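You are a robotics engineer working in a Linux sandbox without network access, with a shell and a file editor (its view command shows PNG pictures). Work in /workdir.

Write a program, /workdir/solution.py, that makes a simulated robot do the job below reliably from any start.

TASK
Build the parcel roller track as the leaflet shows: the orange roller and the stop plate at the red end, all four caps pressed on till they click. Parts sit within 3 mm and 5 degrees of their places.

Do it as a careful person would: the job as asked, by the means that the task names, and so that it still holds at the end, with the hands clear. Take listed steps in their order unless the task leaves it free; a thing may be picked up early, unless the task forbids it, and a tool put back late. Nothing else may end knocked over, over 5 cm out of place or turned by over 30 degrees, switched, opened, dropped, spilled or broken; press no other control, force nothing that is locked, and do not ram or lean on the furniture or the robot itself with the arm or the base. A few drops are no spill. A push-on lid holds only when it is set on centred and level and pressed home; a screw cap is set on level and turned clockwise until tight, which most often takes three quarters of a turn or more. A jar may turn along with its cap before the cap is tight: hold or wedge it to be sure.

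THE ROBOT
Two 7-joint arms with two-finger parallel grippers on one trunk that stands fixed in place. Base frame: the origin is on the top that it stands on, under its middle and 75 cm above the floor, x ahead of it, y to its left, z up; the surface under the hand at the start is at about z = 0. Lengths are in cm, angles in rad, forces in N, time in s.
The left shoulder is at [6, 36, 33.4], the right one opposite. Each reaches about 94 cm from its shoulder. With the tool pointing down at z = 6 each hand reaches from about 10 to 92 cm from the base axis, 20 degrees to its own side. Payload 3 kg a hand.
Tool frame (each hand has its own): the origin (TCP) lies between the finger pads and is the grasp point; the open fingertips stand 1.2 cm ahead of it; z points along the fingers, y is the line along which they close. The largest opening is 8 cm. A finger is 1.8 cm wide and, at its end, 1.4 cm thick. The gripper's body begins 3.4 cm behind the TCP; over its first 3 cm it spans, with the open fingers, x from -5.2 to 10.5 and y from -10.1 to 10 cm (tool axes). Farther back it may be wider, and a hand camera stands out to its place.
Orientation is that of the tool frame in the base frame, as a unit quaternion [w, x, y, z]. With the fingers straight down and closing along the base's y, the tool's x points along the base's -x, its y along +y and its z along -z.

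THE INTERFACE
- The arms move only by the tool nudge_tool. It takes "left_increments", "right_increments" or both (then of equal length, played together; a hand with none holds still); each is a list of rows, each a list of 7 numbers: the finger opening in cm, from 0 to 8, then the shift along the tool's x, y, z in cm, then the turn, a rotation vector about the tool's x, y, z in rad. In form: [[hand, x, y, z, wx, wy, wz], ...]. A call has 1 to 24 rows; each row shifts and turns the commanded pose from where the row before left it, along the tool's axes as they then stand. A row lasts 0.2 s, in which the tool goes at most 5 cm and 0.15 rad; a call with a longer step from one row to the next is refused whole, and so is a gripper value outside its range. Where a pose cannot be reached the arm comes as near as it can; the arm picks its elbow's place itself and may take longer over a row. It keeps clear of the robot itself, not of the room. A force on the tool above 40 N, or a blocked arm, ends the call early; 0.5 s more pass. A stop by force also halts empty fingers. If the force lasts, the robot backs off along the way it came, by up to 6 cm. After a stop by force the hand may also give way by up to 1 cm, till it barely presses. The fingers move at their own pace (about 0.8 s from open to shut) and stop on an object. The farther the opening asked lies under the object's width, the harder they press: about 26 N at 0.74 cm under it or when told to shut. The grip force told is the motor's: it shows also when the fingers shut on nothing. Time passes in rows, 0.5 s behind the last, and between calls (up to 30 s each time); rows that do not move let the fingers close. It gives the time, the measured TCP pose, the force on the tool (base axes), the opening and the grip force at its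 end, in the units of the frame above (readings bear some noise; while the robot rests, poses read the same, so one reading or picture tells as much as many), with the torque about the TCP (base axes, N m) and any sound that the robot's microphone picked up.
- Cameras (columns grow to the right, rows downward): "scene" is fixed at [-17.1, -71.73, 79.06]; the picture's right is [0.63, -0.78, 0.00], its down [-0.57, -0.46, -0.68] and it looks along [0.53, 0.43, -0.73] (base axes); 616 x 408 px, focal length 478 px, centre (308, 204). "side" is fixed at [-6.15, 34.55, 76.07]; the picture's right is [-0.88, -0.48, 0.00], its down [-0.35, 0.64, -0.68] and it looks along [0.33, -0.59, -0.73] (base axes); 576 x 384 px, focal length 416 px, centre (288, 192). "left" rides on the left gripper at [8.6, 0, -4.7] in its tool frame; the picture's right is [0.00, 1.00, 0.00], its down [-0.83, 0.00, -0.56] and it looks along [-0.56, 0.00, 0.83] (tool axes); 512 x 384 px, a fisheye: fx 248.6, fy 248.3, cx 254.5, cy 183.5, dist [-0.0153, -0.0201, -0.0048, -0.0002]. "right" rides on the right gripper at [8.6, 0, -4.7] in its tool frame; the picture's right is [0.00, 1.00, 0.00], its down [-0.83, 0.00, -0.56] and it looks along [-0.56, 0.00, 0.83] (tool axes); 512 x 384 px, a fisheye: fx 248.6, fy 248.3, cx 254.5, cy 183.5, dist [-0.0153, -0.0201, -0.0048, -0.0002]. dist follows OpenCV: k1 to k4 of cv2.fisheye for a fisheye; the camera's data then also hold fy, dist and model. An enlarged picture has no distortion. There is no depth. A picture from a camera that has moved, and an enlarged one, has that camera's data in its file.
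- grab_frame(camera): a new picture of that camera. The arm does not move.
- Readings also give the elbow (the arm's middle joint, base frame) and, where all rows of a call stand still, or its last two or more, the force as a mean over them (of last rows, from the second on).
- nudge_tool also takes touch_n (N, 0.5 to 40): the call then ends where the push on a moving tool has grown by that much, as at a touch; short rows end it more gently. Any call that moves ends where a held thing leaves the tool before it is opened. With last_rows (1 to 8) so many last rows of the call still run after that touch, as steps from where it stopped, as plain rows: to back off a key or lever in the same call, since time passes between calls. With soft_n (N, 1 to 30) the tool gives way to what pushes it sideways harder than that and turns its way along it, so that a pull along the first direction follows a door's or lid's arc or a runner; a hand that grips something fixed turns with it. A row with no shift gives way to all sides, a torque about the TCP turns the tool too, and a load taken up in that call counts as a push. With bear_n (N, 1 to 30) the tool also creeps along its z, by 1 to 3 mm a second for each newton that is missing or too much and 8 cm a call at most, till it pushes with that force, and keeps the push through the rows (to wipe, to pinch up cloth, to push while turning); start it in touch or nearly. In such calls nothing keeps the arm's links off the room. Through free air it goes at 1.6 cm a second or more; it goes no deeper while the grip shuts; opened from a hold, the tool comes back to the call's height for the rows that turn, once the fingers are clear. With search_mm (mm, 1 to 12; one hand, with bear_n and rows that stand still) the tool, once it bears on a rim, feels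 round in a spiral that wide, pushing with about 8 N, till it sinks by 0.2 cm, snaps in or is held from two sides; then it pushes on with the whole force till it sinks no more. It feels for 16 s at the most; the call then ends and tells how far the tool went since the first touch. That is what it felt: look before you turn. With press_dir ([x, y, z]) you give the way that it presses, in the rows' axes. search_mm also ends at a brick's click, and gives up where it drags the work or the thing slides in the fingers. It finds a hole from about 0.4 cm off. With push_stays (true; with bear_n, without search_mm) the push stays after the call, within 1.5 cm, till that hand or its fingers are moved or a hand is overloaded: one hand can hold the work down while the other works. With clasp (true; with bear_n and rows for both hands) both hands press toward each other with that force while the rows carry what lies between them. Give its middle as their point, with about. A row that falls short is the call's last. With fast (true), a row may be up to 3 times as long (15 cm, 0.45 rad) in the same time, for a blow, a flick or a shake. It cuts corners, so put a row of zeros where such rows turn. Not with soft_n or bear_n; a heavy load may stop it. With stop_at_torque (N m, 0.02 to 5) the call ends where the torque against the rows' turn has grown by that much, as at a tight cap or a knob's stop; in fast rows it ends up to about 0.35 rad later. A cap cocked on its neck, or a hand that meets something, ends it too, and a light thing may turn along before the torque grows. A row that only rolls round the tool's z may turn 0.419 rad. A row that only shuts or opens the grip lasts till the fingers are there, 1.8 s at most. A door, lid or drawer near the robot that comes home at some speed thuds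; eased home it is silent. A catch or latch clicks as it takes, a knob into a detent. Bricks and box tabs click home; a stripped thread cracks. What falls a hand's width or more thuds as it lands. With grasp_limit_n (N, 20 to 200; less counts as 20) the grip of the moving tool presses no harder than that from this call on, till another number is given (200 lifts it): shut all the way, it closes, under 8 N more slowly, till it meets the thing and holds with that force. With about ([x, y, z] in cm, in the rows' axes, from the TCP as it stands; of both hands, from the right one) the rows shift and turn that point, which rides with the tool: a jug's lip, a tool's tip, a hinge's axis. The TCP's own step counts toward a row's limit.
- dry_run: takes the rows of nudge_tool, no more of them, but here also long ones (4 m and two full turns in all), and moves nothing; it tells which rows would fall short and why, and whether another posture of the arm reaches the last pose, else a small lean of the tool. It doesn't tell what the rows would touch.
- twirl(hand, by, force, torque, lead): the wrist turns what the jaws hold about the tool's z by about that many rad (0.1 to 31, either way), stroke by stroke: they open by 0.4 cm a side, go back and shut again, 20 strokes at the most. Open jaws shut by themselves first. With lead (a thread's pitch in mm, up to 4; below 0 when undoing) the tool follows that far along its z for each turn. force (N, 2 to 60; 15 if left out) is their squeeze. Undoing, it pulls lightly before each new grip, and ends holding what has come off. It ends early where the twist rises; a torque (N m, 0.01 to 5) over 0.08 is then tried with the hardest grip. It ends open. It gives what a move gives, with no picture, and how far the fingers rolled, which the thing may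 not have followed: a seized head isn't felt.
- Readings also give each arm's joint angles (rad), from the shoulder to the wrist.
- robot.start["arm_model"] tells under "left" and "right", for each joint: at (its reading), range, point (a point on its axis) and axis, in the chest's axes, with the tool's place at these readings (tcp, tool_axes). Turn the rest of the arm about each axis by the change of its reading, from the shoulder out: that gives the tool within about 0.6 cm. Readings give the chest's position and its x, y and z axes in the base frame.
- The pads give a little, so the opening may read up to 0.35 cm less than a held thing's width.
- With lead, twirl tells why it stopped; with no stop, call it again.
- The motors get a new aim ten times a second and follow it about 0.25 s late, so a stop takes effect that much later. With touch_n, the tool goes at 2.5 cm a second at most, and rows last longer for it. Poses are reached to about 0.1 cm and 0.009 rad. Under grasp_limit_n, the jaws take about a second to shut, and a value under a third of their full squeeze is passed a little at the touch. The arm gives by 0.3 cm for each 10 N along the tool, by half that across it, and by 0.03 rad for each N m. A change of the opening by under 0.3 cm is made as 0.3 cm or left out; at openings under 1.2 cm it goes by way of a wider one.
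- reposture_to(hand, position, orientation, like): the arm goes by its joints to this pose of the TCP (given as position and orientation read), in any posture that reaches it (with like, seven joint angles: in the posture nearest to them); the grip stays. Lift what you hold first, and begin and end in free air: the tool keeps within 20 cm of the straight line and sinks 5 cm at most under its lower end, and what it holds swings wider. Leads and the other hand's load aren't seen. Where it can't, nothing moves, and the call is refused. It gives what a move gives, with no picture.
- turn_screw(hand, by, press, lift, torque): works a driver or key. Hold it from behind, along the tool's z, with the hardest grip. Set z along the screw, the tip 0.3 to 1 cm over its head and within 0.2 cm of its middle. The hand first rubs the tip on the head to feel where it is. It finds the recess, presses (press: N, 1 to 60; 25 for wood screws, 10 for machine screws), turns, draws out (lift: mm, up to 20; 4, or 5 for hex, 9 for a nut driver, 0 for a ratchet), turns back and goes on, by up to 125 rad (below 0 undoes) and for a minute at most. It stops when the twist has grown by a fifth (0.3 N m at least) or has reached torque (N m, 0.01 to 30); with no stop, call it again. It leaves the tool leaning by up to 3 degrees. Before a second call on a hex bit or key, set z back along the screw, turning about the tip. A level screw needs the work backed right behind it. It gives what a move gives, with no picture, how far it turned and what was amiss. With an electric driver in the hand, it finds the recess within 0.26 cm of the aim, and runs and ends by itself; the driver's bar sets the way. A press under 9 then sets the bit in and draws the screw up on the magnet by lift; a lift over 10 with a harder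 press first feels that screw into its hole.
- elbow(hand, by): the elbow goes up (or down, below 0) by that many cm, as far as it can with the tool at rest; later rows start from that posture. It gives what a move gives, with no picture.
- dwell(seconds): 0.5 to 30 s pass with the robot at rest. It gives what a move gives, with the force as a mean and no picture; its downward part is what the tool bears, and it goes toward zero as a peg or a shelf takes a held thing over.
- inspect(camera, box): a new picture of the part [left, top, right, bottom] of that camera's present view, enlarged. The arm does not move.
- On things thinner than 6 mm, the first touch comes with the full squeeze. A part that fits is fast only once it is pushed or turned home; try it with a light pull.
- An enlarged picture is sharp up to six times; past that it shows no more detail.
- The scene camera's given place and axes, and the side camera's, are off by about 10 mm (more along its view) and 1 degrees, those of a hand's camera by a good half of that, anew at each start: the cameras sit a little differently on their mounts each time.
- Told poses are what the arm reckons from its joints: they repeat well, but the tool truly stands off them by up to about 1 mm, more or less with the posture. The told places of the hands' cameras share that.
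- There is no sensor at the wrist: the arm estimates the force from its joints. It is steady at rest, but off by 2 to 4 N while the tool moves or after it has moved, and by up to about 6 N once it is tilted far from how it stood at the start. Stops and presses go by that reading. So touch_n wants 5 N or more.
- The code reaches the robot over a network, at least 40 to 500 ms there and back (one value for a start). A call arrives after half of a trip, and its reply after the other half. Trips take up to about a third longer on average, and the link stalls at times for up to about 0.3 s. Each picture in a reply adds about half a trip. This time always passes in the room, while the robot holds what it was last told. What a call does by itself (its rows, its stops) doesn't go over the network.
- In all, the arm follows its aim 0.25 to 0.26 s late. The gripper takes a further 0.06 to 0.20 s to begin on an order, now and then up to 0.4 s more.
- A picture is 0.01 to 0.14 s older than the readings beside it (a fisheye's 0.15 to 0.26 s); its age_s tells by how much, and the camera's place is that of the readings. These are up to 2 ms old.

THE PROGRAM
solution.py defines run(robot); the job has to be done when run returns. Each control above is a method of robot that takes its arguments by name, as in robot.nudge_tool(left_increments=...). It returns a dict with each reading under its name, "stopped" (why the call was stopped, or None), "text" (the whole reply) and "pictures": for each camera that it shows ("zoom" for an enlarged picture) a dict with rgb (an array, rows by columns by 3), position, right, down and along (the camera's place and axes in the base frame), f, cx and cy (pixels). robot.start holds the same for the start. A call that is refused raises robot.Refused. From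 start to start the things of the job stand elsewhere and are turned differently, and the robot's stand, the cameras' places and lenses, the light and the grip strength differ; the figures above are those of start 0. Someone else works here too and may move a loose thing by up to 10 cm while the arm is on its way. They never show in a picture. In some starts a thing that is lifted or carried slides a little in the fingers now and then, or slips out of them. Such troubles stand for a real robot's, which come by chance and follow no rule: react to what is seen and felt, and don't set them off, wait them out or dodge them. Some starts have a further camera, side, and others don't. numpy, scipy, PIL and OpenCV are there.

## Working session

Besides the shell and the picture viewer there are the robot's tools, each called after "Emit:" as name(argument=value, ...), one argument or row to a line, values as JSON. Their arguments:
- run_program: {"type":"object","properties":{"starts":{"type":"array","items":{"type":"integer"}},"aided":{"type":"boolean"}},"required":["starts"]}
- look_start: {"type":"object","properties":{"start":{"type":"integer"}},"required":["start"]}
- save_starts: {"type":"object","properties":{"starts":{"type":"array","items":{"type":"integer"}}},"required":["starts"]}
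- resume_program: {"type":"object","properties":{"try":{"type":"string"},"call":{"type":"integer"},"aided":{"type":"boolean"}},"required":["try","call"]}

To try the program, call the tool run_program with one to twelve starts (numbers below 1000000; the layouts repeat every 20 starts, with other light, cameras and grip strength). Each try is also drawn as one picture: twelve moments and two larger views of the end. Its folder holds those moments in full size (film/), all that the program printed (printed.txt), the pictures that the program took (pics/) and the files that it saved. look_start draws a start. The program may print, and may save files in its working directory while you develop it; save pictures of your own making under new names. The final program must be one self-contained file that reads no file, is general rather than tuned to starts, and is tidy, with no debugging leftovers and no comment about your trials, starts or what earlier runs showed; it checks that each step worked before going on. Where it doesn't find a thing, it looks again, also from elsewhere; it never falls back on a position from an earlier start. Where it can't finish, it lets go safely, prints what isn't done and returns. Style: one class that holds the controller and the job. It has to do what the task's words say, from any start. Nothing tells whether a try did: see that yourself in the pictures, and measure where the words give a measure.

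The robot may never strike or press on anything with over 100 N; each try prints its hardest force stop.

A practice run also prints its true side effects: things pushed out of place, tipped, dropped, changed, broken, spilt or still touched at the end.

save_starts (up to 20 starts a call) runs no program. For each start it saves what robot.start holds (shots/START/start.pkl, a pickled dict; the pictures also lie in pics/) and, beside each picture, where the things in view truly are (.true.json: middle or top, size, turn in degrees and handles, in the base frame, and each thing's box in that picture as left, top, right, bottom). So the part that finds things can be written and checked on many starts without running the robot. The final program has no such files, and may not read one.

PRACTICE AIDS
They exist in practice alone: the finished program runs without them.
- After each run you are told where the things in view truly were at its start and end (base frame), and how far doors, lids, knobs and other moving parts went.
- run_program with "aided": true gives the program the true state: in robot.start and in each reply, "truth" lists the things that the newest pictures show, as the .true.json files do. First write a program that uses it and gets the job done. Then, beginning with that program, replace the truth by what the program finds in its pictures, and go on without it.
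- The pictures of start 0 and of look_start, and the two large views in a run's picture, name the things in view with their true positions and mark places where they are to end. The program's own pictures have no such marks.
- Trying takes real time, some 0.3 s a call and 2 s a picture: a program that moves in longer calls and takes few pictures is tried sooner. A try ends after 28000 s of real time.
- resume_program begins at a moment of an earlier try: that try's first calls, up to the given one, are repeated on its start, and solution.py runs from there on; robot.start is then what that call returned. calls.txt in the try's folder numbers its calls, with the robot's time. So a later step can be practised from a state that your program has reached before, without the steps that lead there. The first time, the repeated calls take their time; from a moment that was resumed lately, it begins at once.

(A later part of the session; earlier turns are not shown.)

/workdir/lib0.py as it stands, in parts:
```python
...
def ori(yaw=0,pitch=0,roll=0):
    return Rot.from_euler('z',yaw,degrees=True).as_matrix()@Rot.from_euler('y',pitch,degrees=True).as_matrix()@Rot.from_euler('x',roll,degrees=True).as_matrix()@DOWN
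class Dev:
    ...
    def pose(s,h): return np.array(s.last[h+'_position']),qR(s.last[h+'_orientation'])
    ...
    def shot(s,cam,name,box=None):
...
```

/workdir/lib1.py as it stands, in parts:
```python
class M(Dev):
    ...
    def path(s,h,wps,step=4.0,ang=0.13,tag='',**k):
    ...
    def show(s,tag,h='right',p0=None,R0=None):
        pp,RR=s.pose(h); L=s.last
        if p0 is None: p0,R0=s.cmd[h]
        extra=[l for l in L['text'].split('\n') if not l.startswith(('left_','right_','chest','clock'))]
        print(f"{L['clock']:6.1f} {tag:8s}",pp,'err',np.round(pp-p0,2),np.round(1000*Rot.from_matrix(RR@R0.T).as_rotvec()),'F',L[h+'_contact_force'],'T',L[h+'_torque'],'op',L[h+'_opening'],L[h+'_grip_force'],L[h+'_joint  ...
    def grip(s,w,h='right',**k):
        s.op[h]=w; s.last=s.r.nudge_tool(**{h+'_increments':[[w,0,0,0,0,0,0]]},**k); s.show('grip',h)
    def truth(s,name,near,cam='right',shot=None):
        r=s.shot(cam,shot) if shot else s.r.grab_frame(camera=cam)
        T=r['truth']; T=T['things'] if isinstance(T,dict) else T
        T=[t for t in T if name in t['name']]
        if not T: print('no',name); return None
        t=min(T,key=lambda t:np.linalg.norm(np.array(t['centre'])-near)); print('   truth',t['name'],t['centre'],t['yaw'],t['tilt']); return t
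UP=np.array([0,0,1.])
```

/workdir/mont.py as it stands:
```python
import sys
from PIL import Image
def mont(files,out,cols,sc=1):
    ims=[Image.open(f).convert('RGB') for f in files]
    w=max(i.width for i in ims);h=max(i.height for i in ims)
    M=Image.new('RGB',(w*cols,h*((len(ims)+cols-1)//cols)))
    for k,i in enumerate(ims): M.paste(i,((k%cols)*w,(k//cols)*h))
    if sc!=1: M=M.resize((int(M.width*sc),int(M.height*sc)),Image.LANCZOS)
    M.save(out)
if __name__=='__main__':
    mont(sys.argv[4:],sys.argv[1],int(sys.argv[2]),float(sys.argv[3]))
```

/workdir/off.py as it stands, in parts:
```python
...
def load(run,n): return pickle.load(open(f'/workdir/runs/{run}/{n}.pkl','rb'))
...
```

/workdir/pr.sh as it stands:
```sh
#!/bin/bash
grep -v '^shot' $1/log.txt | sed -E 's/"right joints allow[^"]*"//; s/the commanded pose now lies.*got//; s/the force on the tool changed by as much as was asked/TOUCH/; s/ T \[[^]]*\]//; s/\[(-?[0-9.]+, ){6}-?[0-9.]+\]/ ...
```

Emit:
resume_program(
  try="009_start0",
  call=120,
  aided=true,
)

```text
start 0: the program ran to its end; ended at 254 s after 22 calls; force stops 1, the hardest at 40 N; side effects: none; picture: runs/013_start0/film.png
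truly, at the start (base frame, cm): slotted rail middle [29.8, -4.0, 2.0], turned 0.0 degrees; yellow guide bar middle [29.8, 6.4, 1.7], turned 0.0 degrees; slotted rail middle [29.8, 1.2, 2.0], turned 0.0 degrees; yellow guide bar middle [29.8, 11.6, 1.7], turned 0.0 degrees; blue roller middle [22.4, -45.6, 2.1], turned -90.0 degrees; blue roller middle [22.4, -58.6, 2.1], turned -90.0 degrees; blue roller middle [37.2, -45.6, 2.1], turned -90.0 degrees; blue roller middle [37.2, -52.1, 2.1], turned -90.0 degrees; orange brake roller middle [22.4, -52.1, 2.1], turned -90.0 degrees; red stop plate middle [40.3, -13.5, 3.9], turned 0.0 degrees; green ramp middle [39.2, -33.0, 2.2], turned 0.0 degrees; push cap middle [34.8, -10.0, 1.5], turned -90.0 degrees; push cap middle [36.8, -21.0, 1.5], turned 55.0 degrees; push cap middle [34.8, -32.5, 1.5], turned -90.0 degrees; push cap middle [33.6, -35.8, 1.5], turned 94.0 degrees; track leaflet middle [55.2, -24.0, 13.3], turned -90.0 degrees
truly, at the end (base frame, cm): slotted rail middle [17.7, -24.0, 2.8], turned 90.0 degrees; yellow guide bar middle [17.8, -23.9, 5.3], turned 90.0 degrees; slotted rail middle [29.5, -24.0, 2.8], turned 90.0 degrees; yellow guide bar middle [29.8, 11.6, 1.7], turned 0.0 degrees; blue roller middle [23.6, -28.3, 3.3], turned -90.0 degrees; blue roller middle [23.7, -15.3, 3.3], turned -90.0 degrees; blue roller middle [23.7, -24.0, 3.3], turned -90.0 degrees; blue roller middle [23.6, -19.7, 3.3], turned -90.0 degrees; orange brake roller middle [23.6, -32.6, 3.3], turned -90.0 degrees; red stop plate middle [23.7, -35.6, 4.5], turned -90.0 degrees; green ramp middle [38.6, -33.1, 2.2], turned 0.0 degrees; push cap middle [34.8, -10.0, 1.5], turned -90.0 degrees; push cap middle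 [17.8, -10.6, 7.4], turned 57.0 degrees; push cap middle [34.5, -32.5, 1.5], turned -88.0 degrees; push cap middle [33.6, -35.8, 1.5], turned 93.0 degrees; track bed middle [23.6, -24.0, 4.1], turned -90.0 degrees
```

```bash
cd /workdir; ./pr.sh runs/013_start0 520; python mont.py v/a.png 3 1 runs/013_start0/{under,underz,pinz,cap_held,cap_search,cap_done}.png
```

```text
 211.4 hover    [ 36.8  -20.89   9.31] err [0.   0.11 0.01] [ 1. -5.  4.] F [-0.5, -0.7, -0.6] op 3.0 0.0  [, ]
 214.8 down     [ 36.76 -20.9    2.3 ] err [-0.04  0.1   0.  ] [ 0. -3.  2.] F [-0.6, 0.5, -0.1] op 3.0 0.1  [, ]
 215.9 grip     [ 36.76 -20.9    2.31] err [-0.04  0.1   0.01] [ 0. -3.  2.] F [-0.6, 0.5, -0.1] op 1.89 25.6  [, ]
 219.1 show     [ 33.91 -15.94  27.01] err [-0.09  0.06  0.01] [-3. -5.  5.] F [0.5, -0.9, 0.0] op 1.89 25.5  [, ]
 225.1          [38.57 -8.6  22.7 ] err [ 0.07  0.09 -0.01] [ 2.  1. -2.] F [-0.3, 3.0, 2.3] op 8.01 0.1  ["left joints allow a turn about the tool's z of: [2.967, -3.142]", ]
 232.6          [24.91 59.96 35.06] err [-0.09 -0.04  0.06] [ 1. -2.  0.] F [0.2, 2.8, 0.7] op 8.01 0.1  ["left joints allow a turn about the tool's z of: [4.538, -3.142]", ]
 236.0 carry    [ 21.59 -10.61  11.23] err [-0.11 -0.01 -0.07] [ 4. -3. -1.] F [-0.2, -1.3, -0.4] op 1.89 26.4  [, ]
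 237.2 carry    [ 17.62 -10.63   9.73] err [-0.08 -0.03 -0.07] [ 4. -3. -1.] F [0.4, -0.5, -0.4] op 1.89 26.2  [, ]
   truth push cap [17.6, -10.6, 8.9] 55.0 0
 240.3 insert   [ 17.73 -10.63   8.22] err [-0.07 -0.03  0.62] [ 4. -3. -1.] F [0.8, 0.3, -0.2] op 1.89 25.7  [, , "stopped in row 11 (right hand): TOUCH; "]
   truth push cap [17.8, -10.6, 7.4] 55.0 0
 246.7 search   [ 17.78 -10.59   8.1 ] err [ 0.05  0.04 -0.12] [-9. -0.  4.] F [-0.7, -0.6, 1.8] op 1.89 25.8  [, 'the right tool went since the first touch: [0.03, 0.02, -0.1]', 'heard: snap', , 'stopped in row 4 (right hand): it sank and bears again, or is held from two sides; the commanded pose is now the measured one']
   truth push cap [17.8, -10.6, 7.3] 56.0 0
 250.2 press    [ 17.89 -10.58   7.85] err [ 0.11  0.01 -0.25] [-14.   2.   1.] F [-2.9, -3.1, 27.7] op 1.92 26.1  [, 'heard: pop', ]
   truth push cap [17.8, -10.6, 7.2] 57.0 0
 252.2 grip     [ 17.9  -10.56   8.  ] err [0.01 0.02 0.15] [ 2. -0. -0.] F [0.9, 0.8, -1.2] op 2.82 0.0  [, ]
 253.9 up       [ 21.68 -10.69  13.06] err [-0.12 -0.09 -0.74] [ 9.  1. -4.] F [-0.3, 0.2, -1.4] op 2.82 0.1  [, ]
   truth push cap [17.8, -10.6, 7.4] 57.0 0
```

View /workdir/v/a.png

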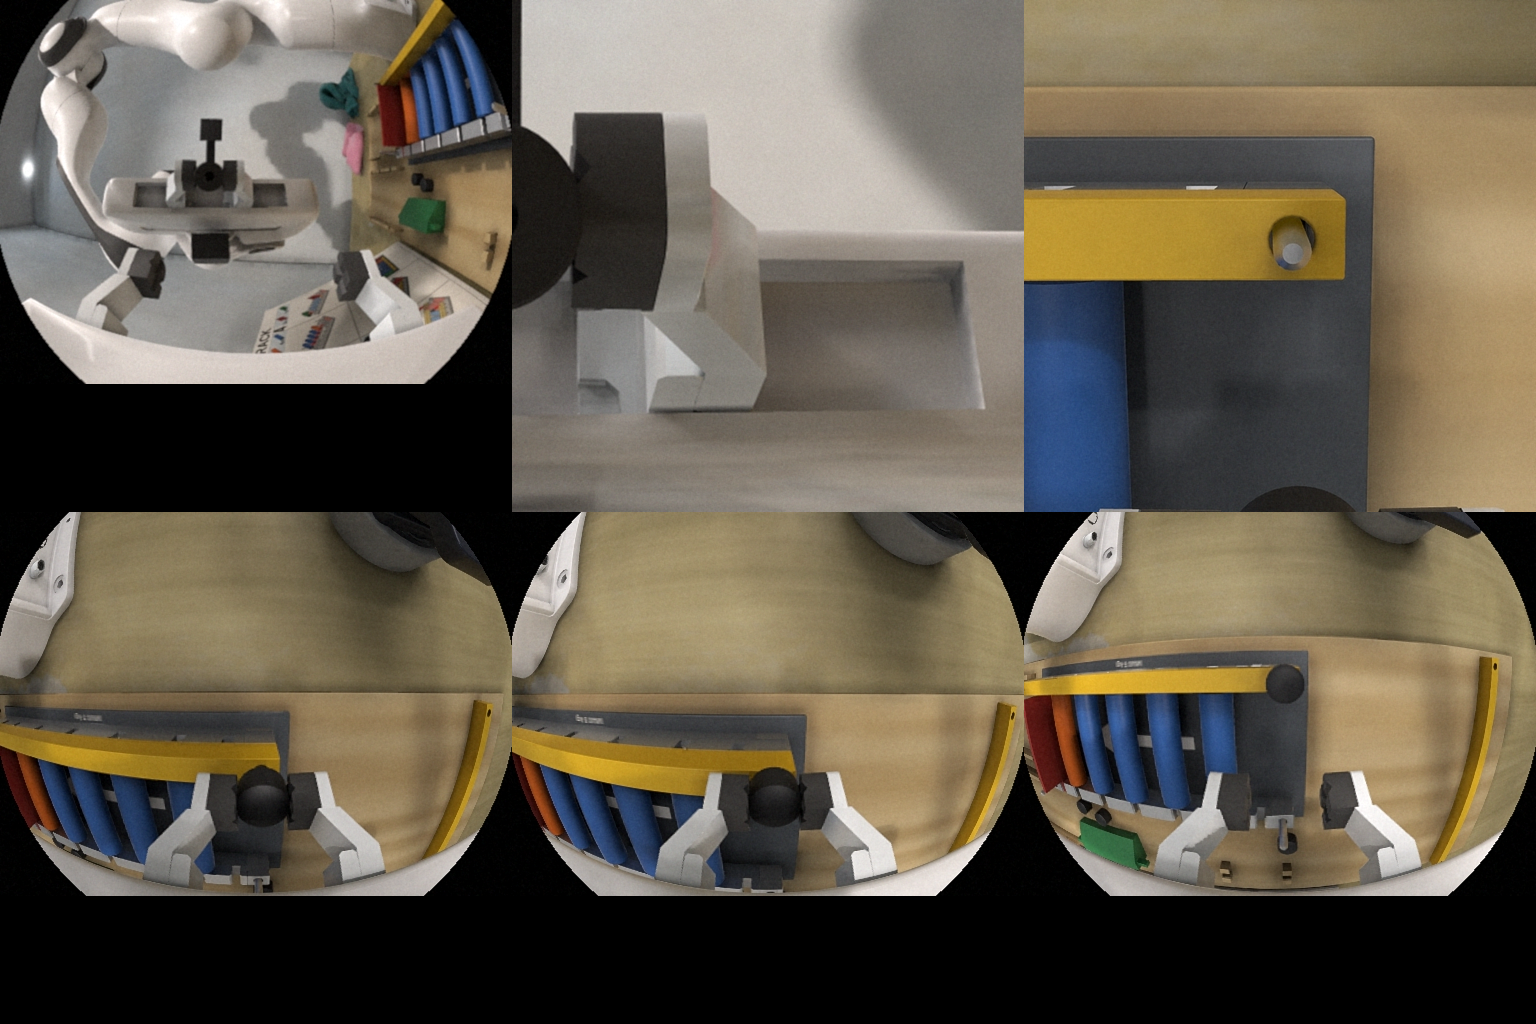

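```bash
cd /workdir; tail -12 runs/013_start0/calls.txt; cat > m4.py <<'E'
def run(robot):
    np.set_printoptions(precision=2,suppress=True,linewidth=250)
    import sys; sys.stdout=open('log.txt','w',buffering=1)
    d=M(robot); h='right'; R=ori(0,25); Q=d.pose(h)[0]; dn=[float(x) for x in R.T@-UP]
    def look(tag):
        d.path(h,[(Q+[0,0,2.5],R)],step=2,tag='up'); d.truth('cap',Q,shot=tag)
    d.grip(2.8); look('a')
    d.path(h,[(Q+[0,0,2],ori(0,50))]); d.last=robot.dwell(seconds=.5); d.shot(h,'az',[200,230,320,350]); d.path(h,[(Q+[0,0,2.5],R)])
    d.grip(0); d.path(h,[(Q+[0.1,0,1.3],R),(Q+[0.1,0,0.5],R)],step=.2,touch_n=6,tag='top')
    d.last=robot.nudge_tool(right_increments=[[0,0,0,0,0,0,0]]*12,bear_n=28,press_dir=dn); d.show('press'); d.cmd[h]=d.pose(h)
    look('b'); d.grip(2.8); d.path(h,[(Q,R)],step=1); d.grip(0)
    for k in range(8):
        d.path(h,[(Q+[0,0,.1*k+.1],R)],tag='pull')
    d.truth('cap',Q,shot='c')
    d.path(h,[(Q+[0,0,.2],R)],step=.2,tag='back')
    for k in range(9):
        d.path(h,[(Q+[0,0,.1-.1*k],R)],tag='push'); d.truth('cap',Q)
    d.grip(2.8); look('d')
E
cat lib0.py lib1.py m4.py > solution.py
```

```text
131 236.1 s inspect
132 237.2 s nudge_tool
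133 237.3 s grab_frame
134 240.3 s nudge_tool
135 240.4 s grab_frame
136 246.7 s nudge_tool
137 246.8 s grab_frame
138 250.2 s nudge_tool
139 250.3 s grab_frame
140 252.2 s nudge_tool
141 253.9 s nudge_tool
142 254.0 s grab_frame
```

Emit:
resume_program(
  try="013_start0",
  call=136,
  aided=true,
)

```text
start 0: the program ran to its end; ended at 286 s after 46 calls; force stops 1, the hardest at 43 N; side effects: none; picture: runs/014_start0/film.png
truly, at the start (base frame, cm): slotted rail middle [29.8, -4.0, 2.0], turned 0.0 degrees; yellow guide bar middle [29.8, 6.4, 1.7], turned 0.0 degrees; slotted rail middle [29.8, 1.2, 2.0], turned 0.0 degrees; yellow guide bar middle [29.8, 11.6, 1.7], turned 0.0 degrees; blue roller middle [22.4, -45.6, 2.1], turned -90.0 degrees; blue roller middle [22.4, -58.6, 2.1], turned -90.0 degrees; blue roller middle [37.2, -45.6, 2.1], turned -90.0 degrees; blue roller middle [37.2, -52.1, 2.1], turned -90.0 degrees; orange brake roller middle [22.4, -52.1, 2.1], turned -90.0 degrees; red stop plate middle [40.3, -13.5, 3.9], turned 0.0 degrees; green ramp middle [39.2, -33.0, 2.2], turned 0.0 degrees; push cap middle [34.8, -10.0, 1.5], turned -90.0 degrees; push cap middle [36.8, -21.0, 1.5], turned 55.0 degrees; push cap middle [34.8, -32.5, 1.5], turned -90.0 degrees; push cap middle [33.6, -35.8, 1.5], turned 94.0 degrees; track leaflet middle [55.2, -24.0, 13.3], turned -90.0 degrees
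truly, at the end (base frame, cm): slotted rail middle [17.8, -24.0, 2.8], turned 90.0 degrees; yellow guide bar middle [17.8, -24.0, 5.3], turned 90.0 degrees; slotted rail middle [29.5, -24.0, 2.8], turned 90.0 degrees; yellow guide bar middle [29.8, 11.6, 1.7], turned 0.0 degrees; blue roller middle [23.6, -28.3, 3.3], turned -90.0 degrees; blue roller middle [23.7, -15.3, 3.3], turned -90.0 degrees; blue roller middle [23.7, -24.0, 3.3], turned -90.0 degrees; blue roller middle [23.6, -19.7, 3.3], turned -90.0 degrees; orange brake roller middle [23.6, -32.6, 3.3], turned -90.0 degrees; red stop plate middle [23.7, -35.6, 4.5], turned -90.0 degrees; green ramp middle [38.6, -33.1, 2.2], turned 0.0 degrees; push cap middle [34.8, -10.0, 1.5], turned -90.0 degrees; push cap middle [17.8, -10.6, 7.3], turned 58.0 degrees; push cap middle [34.6, -32.5, 1.5], turned -88.0 degrees; push cap middle [33.6, -35.8, 1.5], turned 93.0 degrees; track bed middle [23.6, -24.0, 4.1], turned -90.0 degrees
```

```bash
cd /workdir; ./pr.sh runs/014_start0 220; python mont.py v/a.png 3 1 runs/014_start0/{a,az,d}.png
```

```text
 248.2 grip     [ 17.78 -10.6    8.09] err [0. 0. 0.] [0. 0. 0.] F [-0.2, -0.2, 0.2] op 2.79 0.1  [, ]
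 249.3 up       [ 17.79 -10.62  10.59] err [ 0.01 -0.02  0.  ] [ 2. -1.  2.] F [-1.5, 0.3, -1.5] op 2.79 0.0  [, ]
   truth push cap [17.8, -10.6, 7.3] 56.0 0
 250.9          [ 17.8  -10.58  10.13] err [0.02 0.02 0.04] [3. 1. 1.] F [2.0, 0.5, -1.4] op 2.79 0.0  [, ]
 253.6          [ 17.75 -10.58  10.59] err [-0.03  0.02  0.  ] [-2.  1. -2.] F [-0.5, 0.3, -1.3] op 2.79 0.0  [, ]
 255.0 grip     [ 17.74 -10.59  10.55] err [-0.04  0.01 -0.04] [-5. -1. -3.] F [-0.7, 0.2, -1.3] op 0.0 19.7  [, ]
 257.1 top      [ 17.87 -10.59   9.62] err [-0.01  0.01  1.03] [-5. -1. -3.] F [0.7, 0.4, -0.5] op 0.0 20.5  [, , "stopped in row 7 (right hand): TOUCH; "]
 260.1 press    [ 17.89 -10.58   9.59] err [ 0.02  0.01 -0.03] [-2.  4.  2.] F [-6.3, -3.5, 27.9] op 0.0 20.3  [, ]
 261.0 up       [ 17.75 -10.57   9.87] err [-0.03  0.03 -0.72] [ 8. -1. -2.] F [-0.6, -0.6, -1.4] op 0.0 20.3  [, ]
   truth push cap [17.8, -10.6, 7.3] 56.0 0
 262.4 grip     [ 17.78 -10.58   9.98] err [ 0.    0.02 -0.61] [ 8. -1. -2.] F [-0.3, -0.5, -1.4] op 2.79 0.0  [, ]
 263.6          [ 17.84 -10.6    7.87] err [ 0.06  0.   -0.22] [-2. -1. -2.] F [-1.3, -0.4, 16.3] op 2.79 0.6  [, ]
 264.8 grip     [ 17.86 -10.64   7.89] err [ 0.08 -0.04 -0.2 ] [ 3. -3. -3.] F [-1.4, -2.1, 19.0] op 1.92 26.2  [, ]
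 265.6 pull     [ 17.86 -10.64   7.89] err [ 0.08 -0.04 -0.3 ] [ 3. -5. -3.] F [-0.2, -1.8, 15.9] op 1.92 26.3  [, ]
 266.5 pull     [ 17.86 -10.64   7.9 ] err [ 0.08 -0.04 -0.39] [ 3. -5. -3.] F [0.9, -1.3, 11.5] op 1.92 26.4  [, ]
 267.3 pull     [ 17.86 -10.64   7.9 ] err [ 0.08 -0.04 -0.49] [ 5. -5. -3.] F [2.1, -1.5, 8.4] op 1.92 25.9  [, ]
 268.1 pull     [ 17.86 -10.64   7.9 ] err [ 0.08 -0.04 -0.59] [ 5. -5. -3.] F [3.3, -1.0, 3.7] op 1.92 25.9  [, ]
 268.9 pull     [ 17.85 -10.64   7.9 ] err [ 0.07 -0.04 -0.69] [ 5. -5. -3.] F [4.5, -0.4, 0.8] op 1.92 26.6  [, ]
 269.8 pull     [ 17.85 -10.64   7.9 ] err [ 0.07 -0.04 -0.79] [ 7. -7. -4.] F [5.0, 0.2, -4.8] op 1.92 26.5  [, ]
 270.6 pull     [ 17.85 -10.64   7.9 ] err [ 0.07 -0.04 -0.89] [ 7. -5. -4.] F [3.5, -1.1, -6.7] op 1.92 25.8  [, ]
 271.4 pull     [ 17.81 -10.65   7.9 ] err [ 0.03 -0.05 -0.99] [ 8. -5. -2.] F [3.7, -1.3, -11.9] op 1.92 26.4  [, ]
   truth push cap [17.8, -10.6, 7.3] 56.0 0
 273.0 back     [ 17.8  -10.65   7.9 ] err [ 0.02 -0.05 -0.39] [ 5. -1. -3.] F [-1.6, -4.2, 11.0] op 1.92 25.9  [, ]
 273.8 push     [ 17.8  -10.65   7.9 ] err [ 0.02 -0.05 -0.29] [ 5. -1. -3.] F [-2.5, -4.6, 15.3] op 1.92 26.3  [, ]
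   truth push cap [17.7, -10.6, 7.3] 56.0 0
 274.8 push     [ 17.8  -10.65   7.89] err [ 0.02 -0.05 -0.2 ] [ 5. -1. -3.] F [-3.3, -5.0, 19.3] op 1.92 26.0  [, ]
   truth push cap [17.8, -10.6, 7.3] 57.0 0
 275.8 push     [ 17.81 -10.65   7.89] err [ 0.03 -0.05 -0.1 ] [ 2. -1. -2.] F [-4.1, -5.0, 21.9] op 1.92 25.9  [, ]
   truth push cap [17.8, -10.6, 7.3] 57.0 0
 276.9 push     [ 17.82 -10.64   7.88] err [ 0.04 -0.04 -0.01] [-1. -1. -4.] F [-5.1, -5.1, 26.9] op 1.92 26.1  [, ]
   truth push cap [17.8, -10.6, 7.3] 57.0 0
 277.9 push     [ 17.88 -10.63   7.84] err [ 0.1  -0.03  0.05] [-9. -1. -2.] F [-4.3, -4.4, 29.9] op 1.92 26.6  [, 'heard: pop', ]
   truth push cap [17.8, -10.6, 7.2] 58.0 0
 278.9 push     [ 17.88 -10.63   7.84] err [ 0.1  -0.03  0.15] [-7. -3. -5.] F [-3.9, -2.8, 31.0] op 1.92 26.1  [, ]
   truth push cap [17.8, -10.6, 7.2] 58.0 0
 279.9 push     [ 17.89 -10.63   7.84] err [ 0.11 -0.03  0.25] [-7. -1. -5.] F [-4.9, -3.2, 35.1] op 1.92 26.1  [, ]
   truth push cap [17.8, -10.6, 7.2] 58.0 0
 281.0 push     [ 17.89 -10.61   7.99] err [ 0.11 -0.01  0.5 ] [-7. -1. -3.] F [-2.2, -1.3, 5.9] op 1.89 26.2  [, (the readings are from after the stop); the commanded pose is now the measured one']
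   truth push cap [17.8, -10.6, 7.4] 58.0 0
 282.1 push     [ 17.86 -10.62   7.89] err [ 0.08 -0.02  0.5 ] [-7. -1. -3.] F [-2.9, -4.9, 27.4] op 1.92 25.8  [, 'heard: snap', ]
   truth push cap [17.8, -10.6, 7.3] 58.0 0
 284.6 grip     [ 17.86 -10.63   7.89] err [ 0.08 -0.03  0.5 ] [-5. -1. -3.] F [0.1, -1.3, -0.8] op 2.79 0.1  [, ]
 285.6 up       [ 17.75 -10.59  10.42] err [-0.03  0.01 -0.17] [-3. -3. -3.] F [-0.4, -1.4, -0.9] op 2.79 0.1  [, ]
   truth push cap [17.8, -10.6, 7.3] 58.0 0
```

```bash
cd /workdir; cat > t.py <<'E'
from off import *
import glob
runs=['012_start%d'%i for i in (2,3,4,5,7,8,9,10,11,12)]+['011_start1','010_start6']
ims=[];th=[]
for r in runs:
    H=np.zeros((300,380,3));N=np.zeros((300,380))
    for n in ('survey','cal0','cal3','s_rails'):
        try: im=load(r,n)['rgb']
        except: continue
        a=cv2.GaussianBlur(im.astype(np.float32),(0,0),1).reshape(-1,3); a=a[a.max(1)>12]
        l=np.log(a+6); x=np.clip(((l[:,0]-l[:,1])*110+150).astype(int),0,379); y=np.clip((110-(l[:,2]-l[:,1])*85).astype(int),0,299)
        np.add.at(N,(y,x),1); np.add.at(H,(y,x),a/a.max(1,keepdims=True))
    H=H/(N[...,None]+1e-6)*np.clip(np.log1p(N)/6,0,1)[...,None]*255
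    H[110,::4]=90;H[::4,150]=90
    ims.append(H.astype(np.uint8)); th.append(cv2.resize(load(r,'survey')['rgb'][40:300],(380,193),interpolation=cv2.INTER_AREA))
g=lambda L:np.vstack([np.hstack(L[i:i+4]) for i in (0,4,8)])
cv2.imwrite('v/a.png',np.vstack([g(ims),g(th)])[:,:,::-1])
E
python t.py
```

```text
(no output)
```

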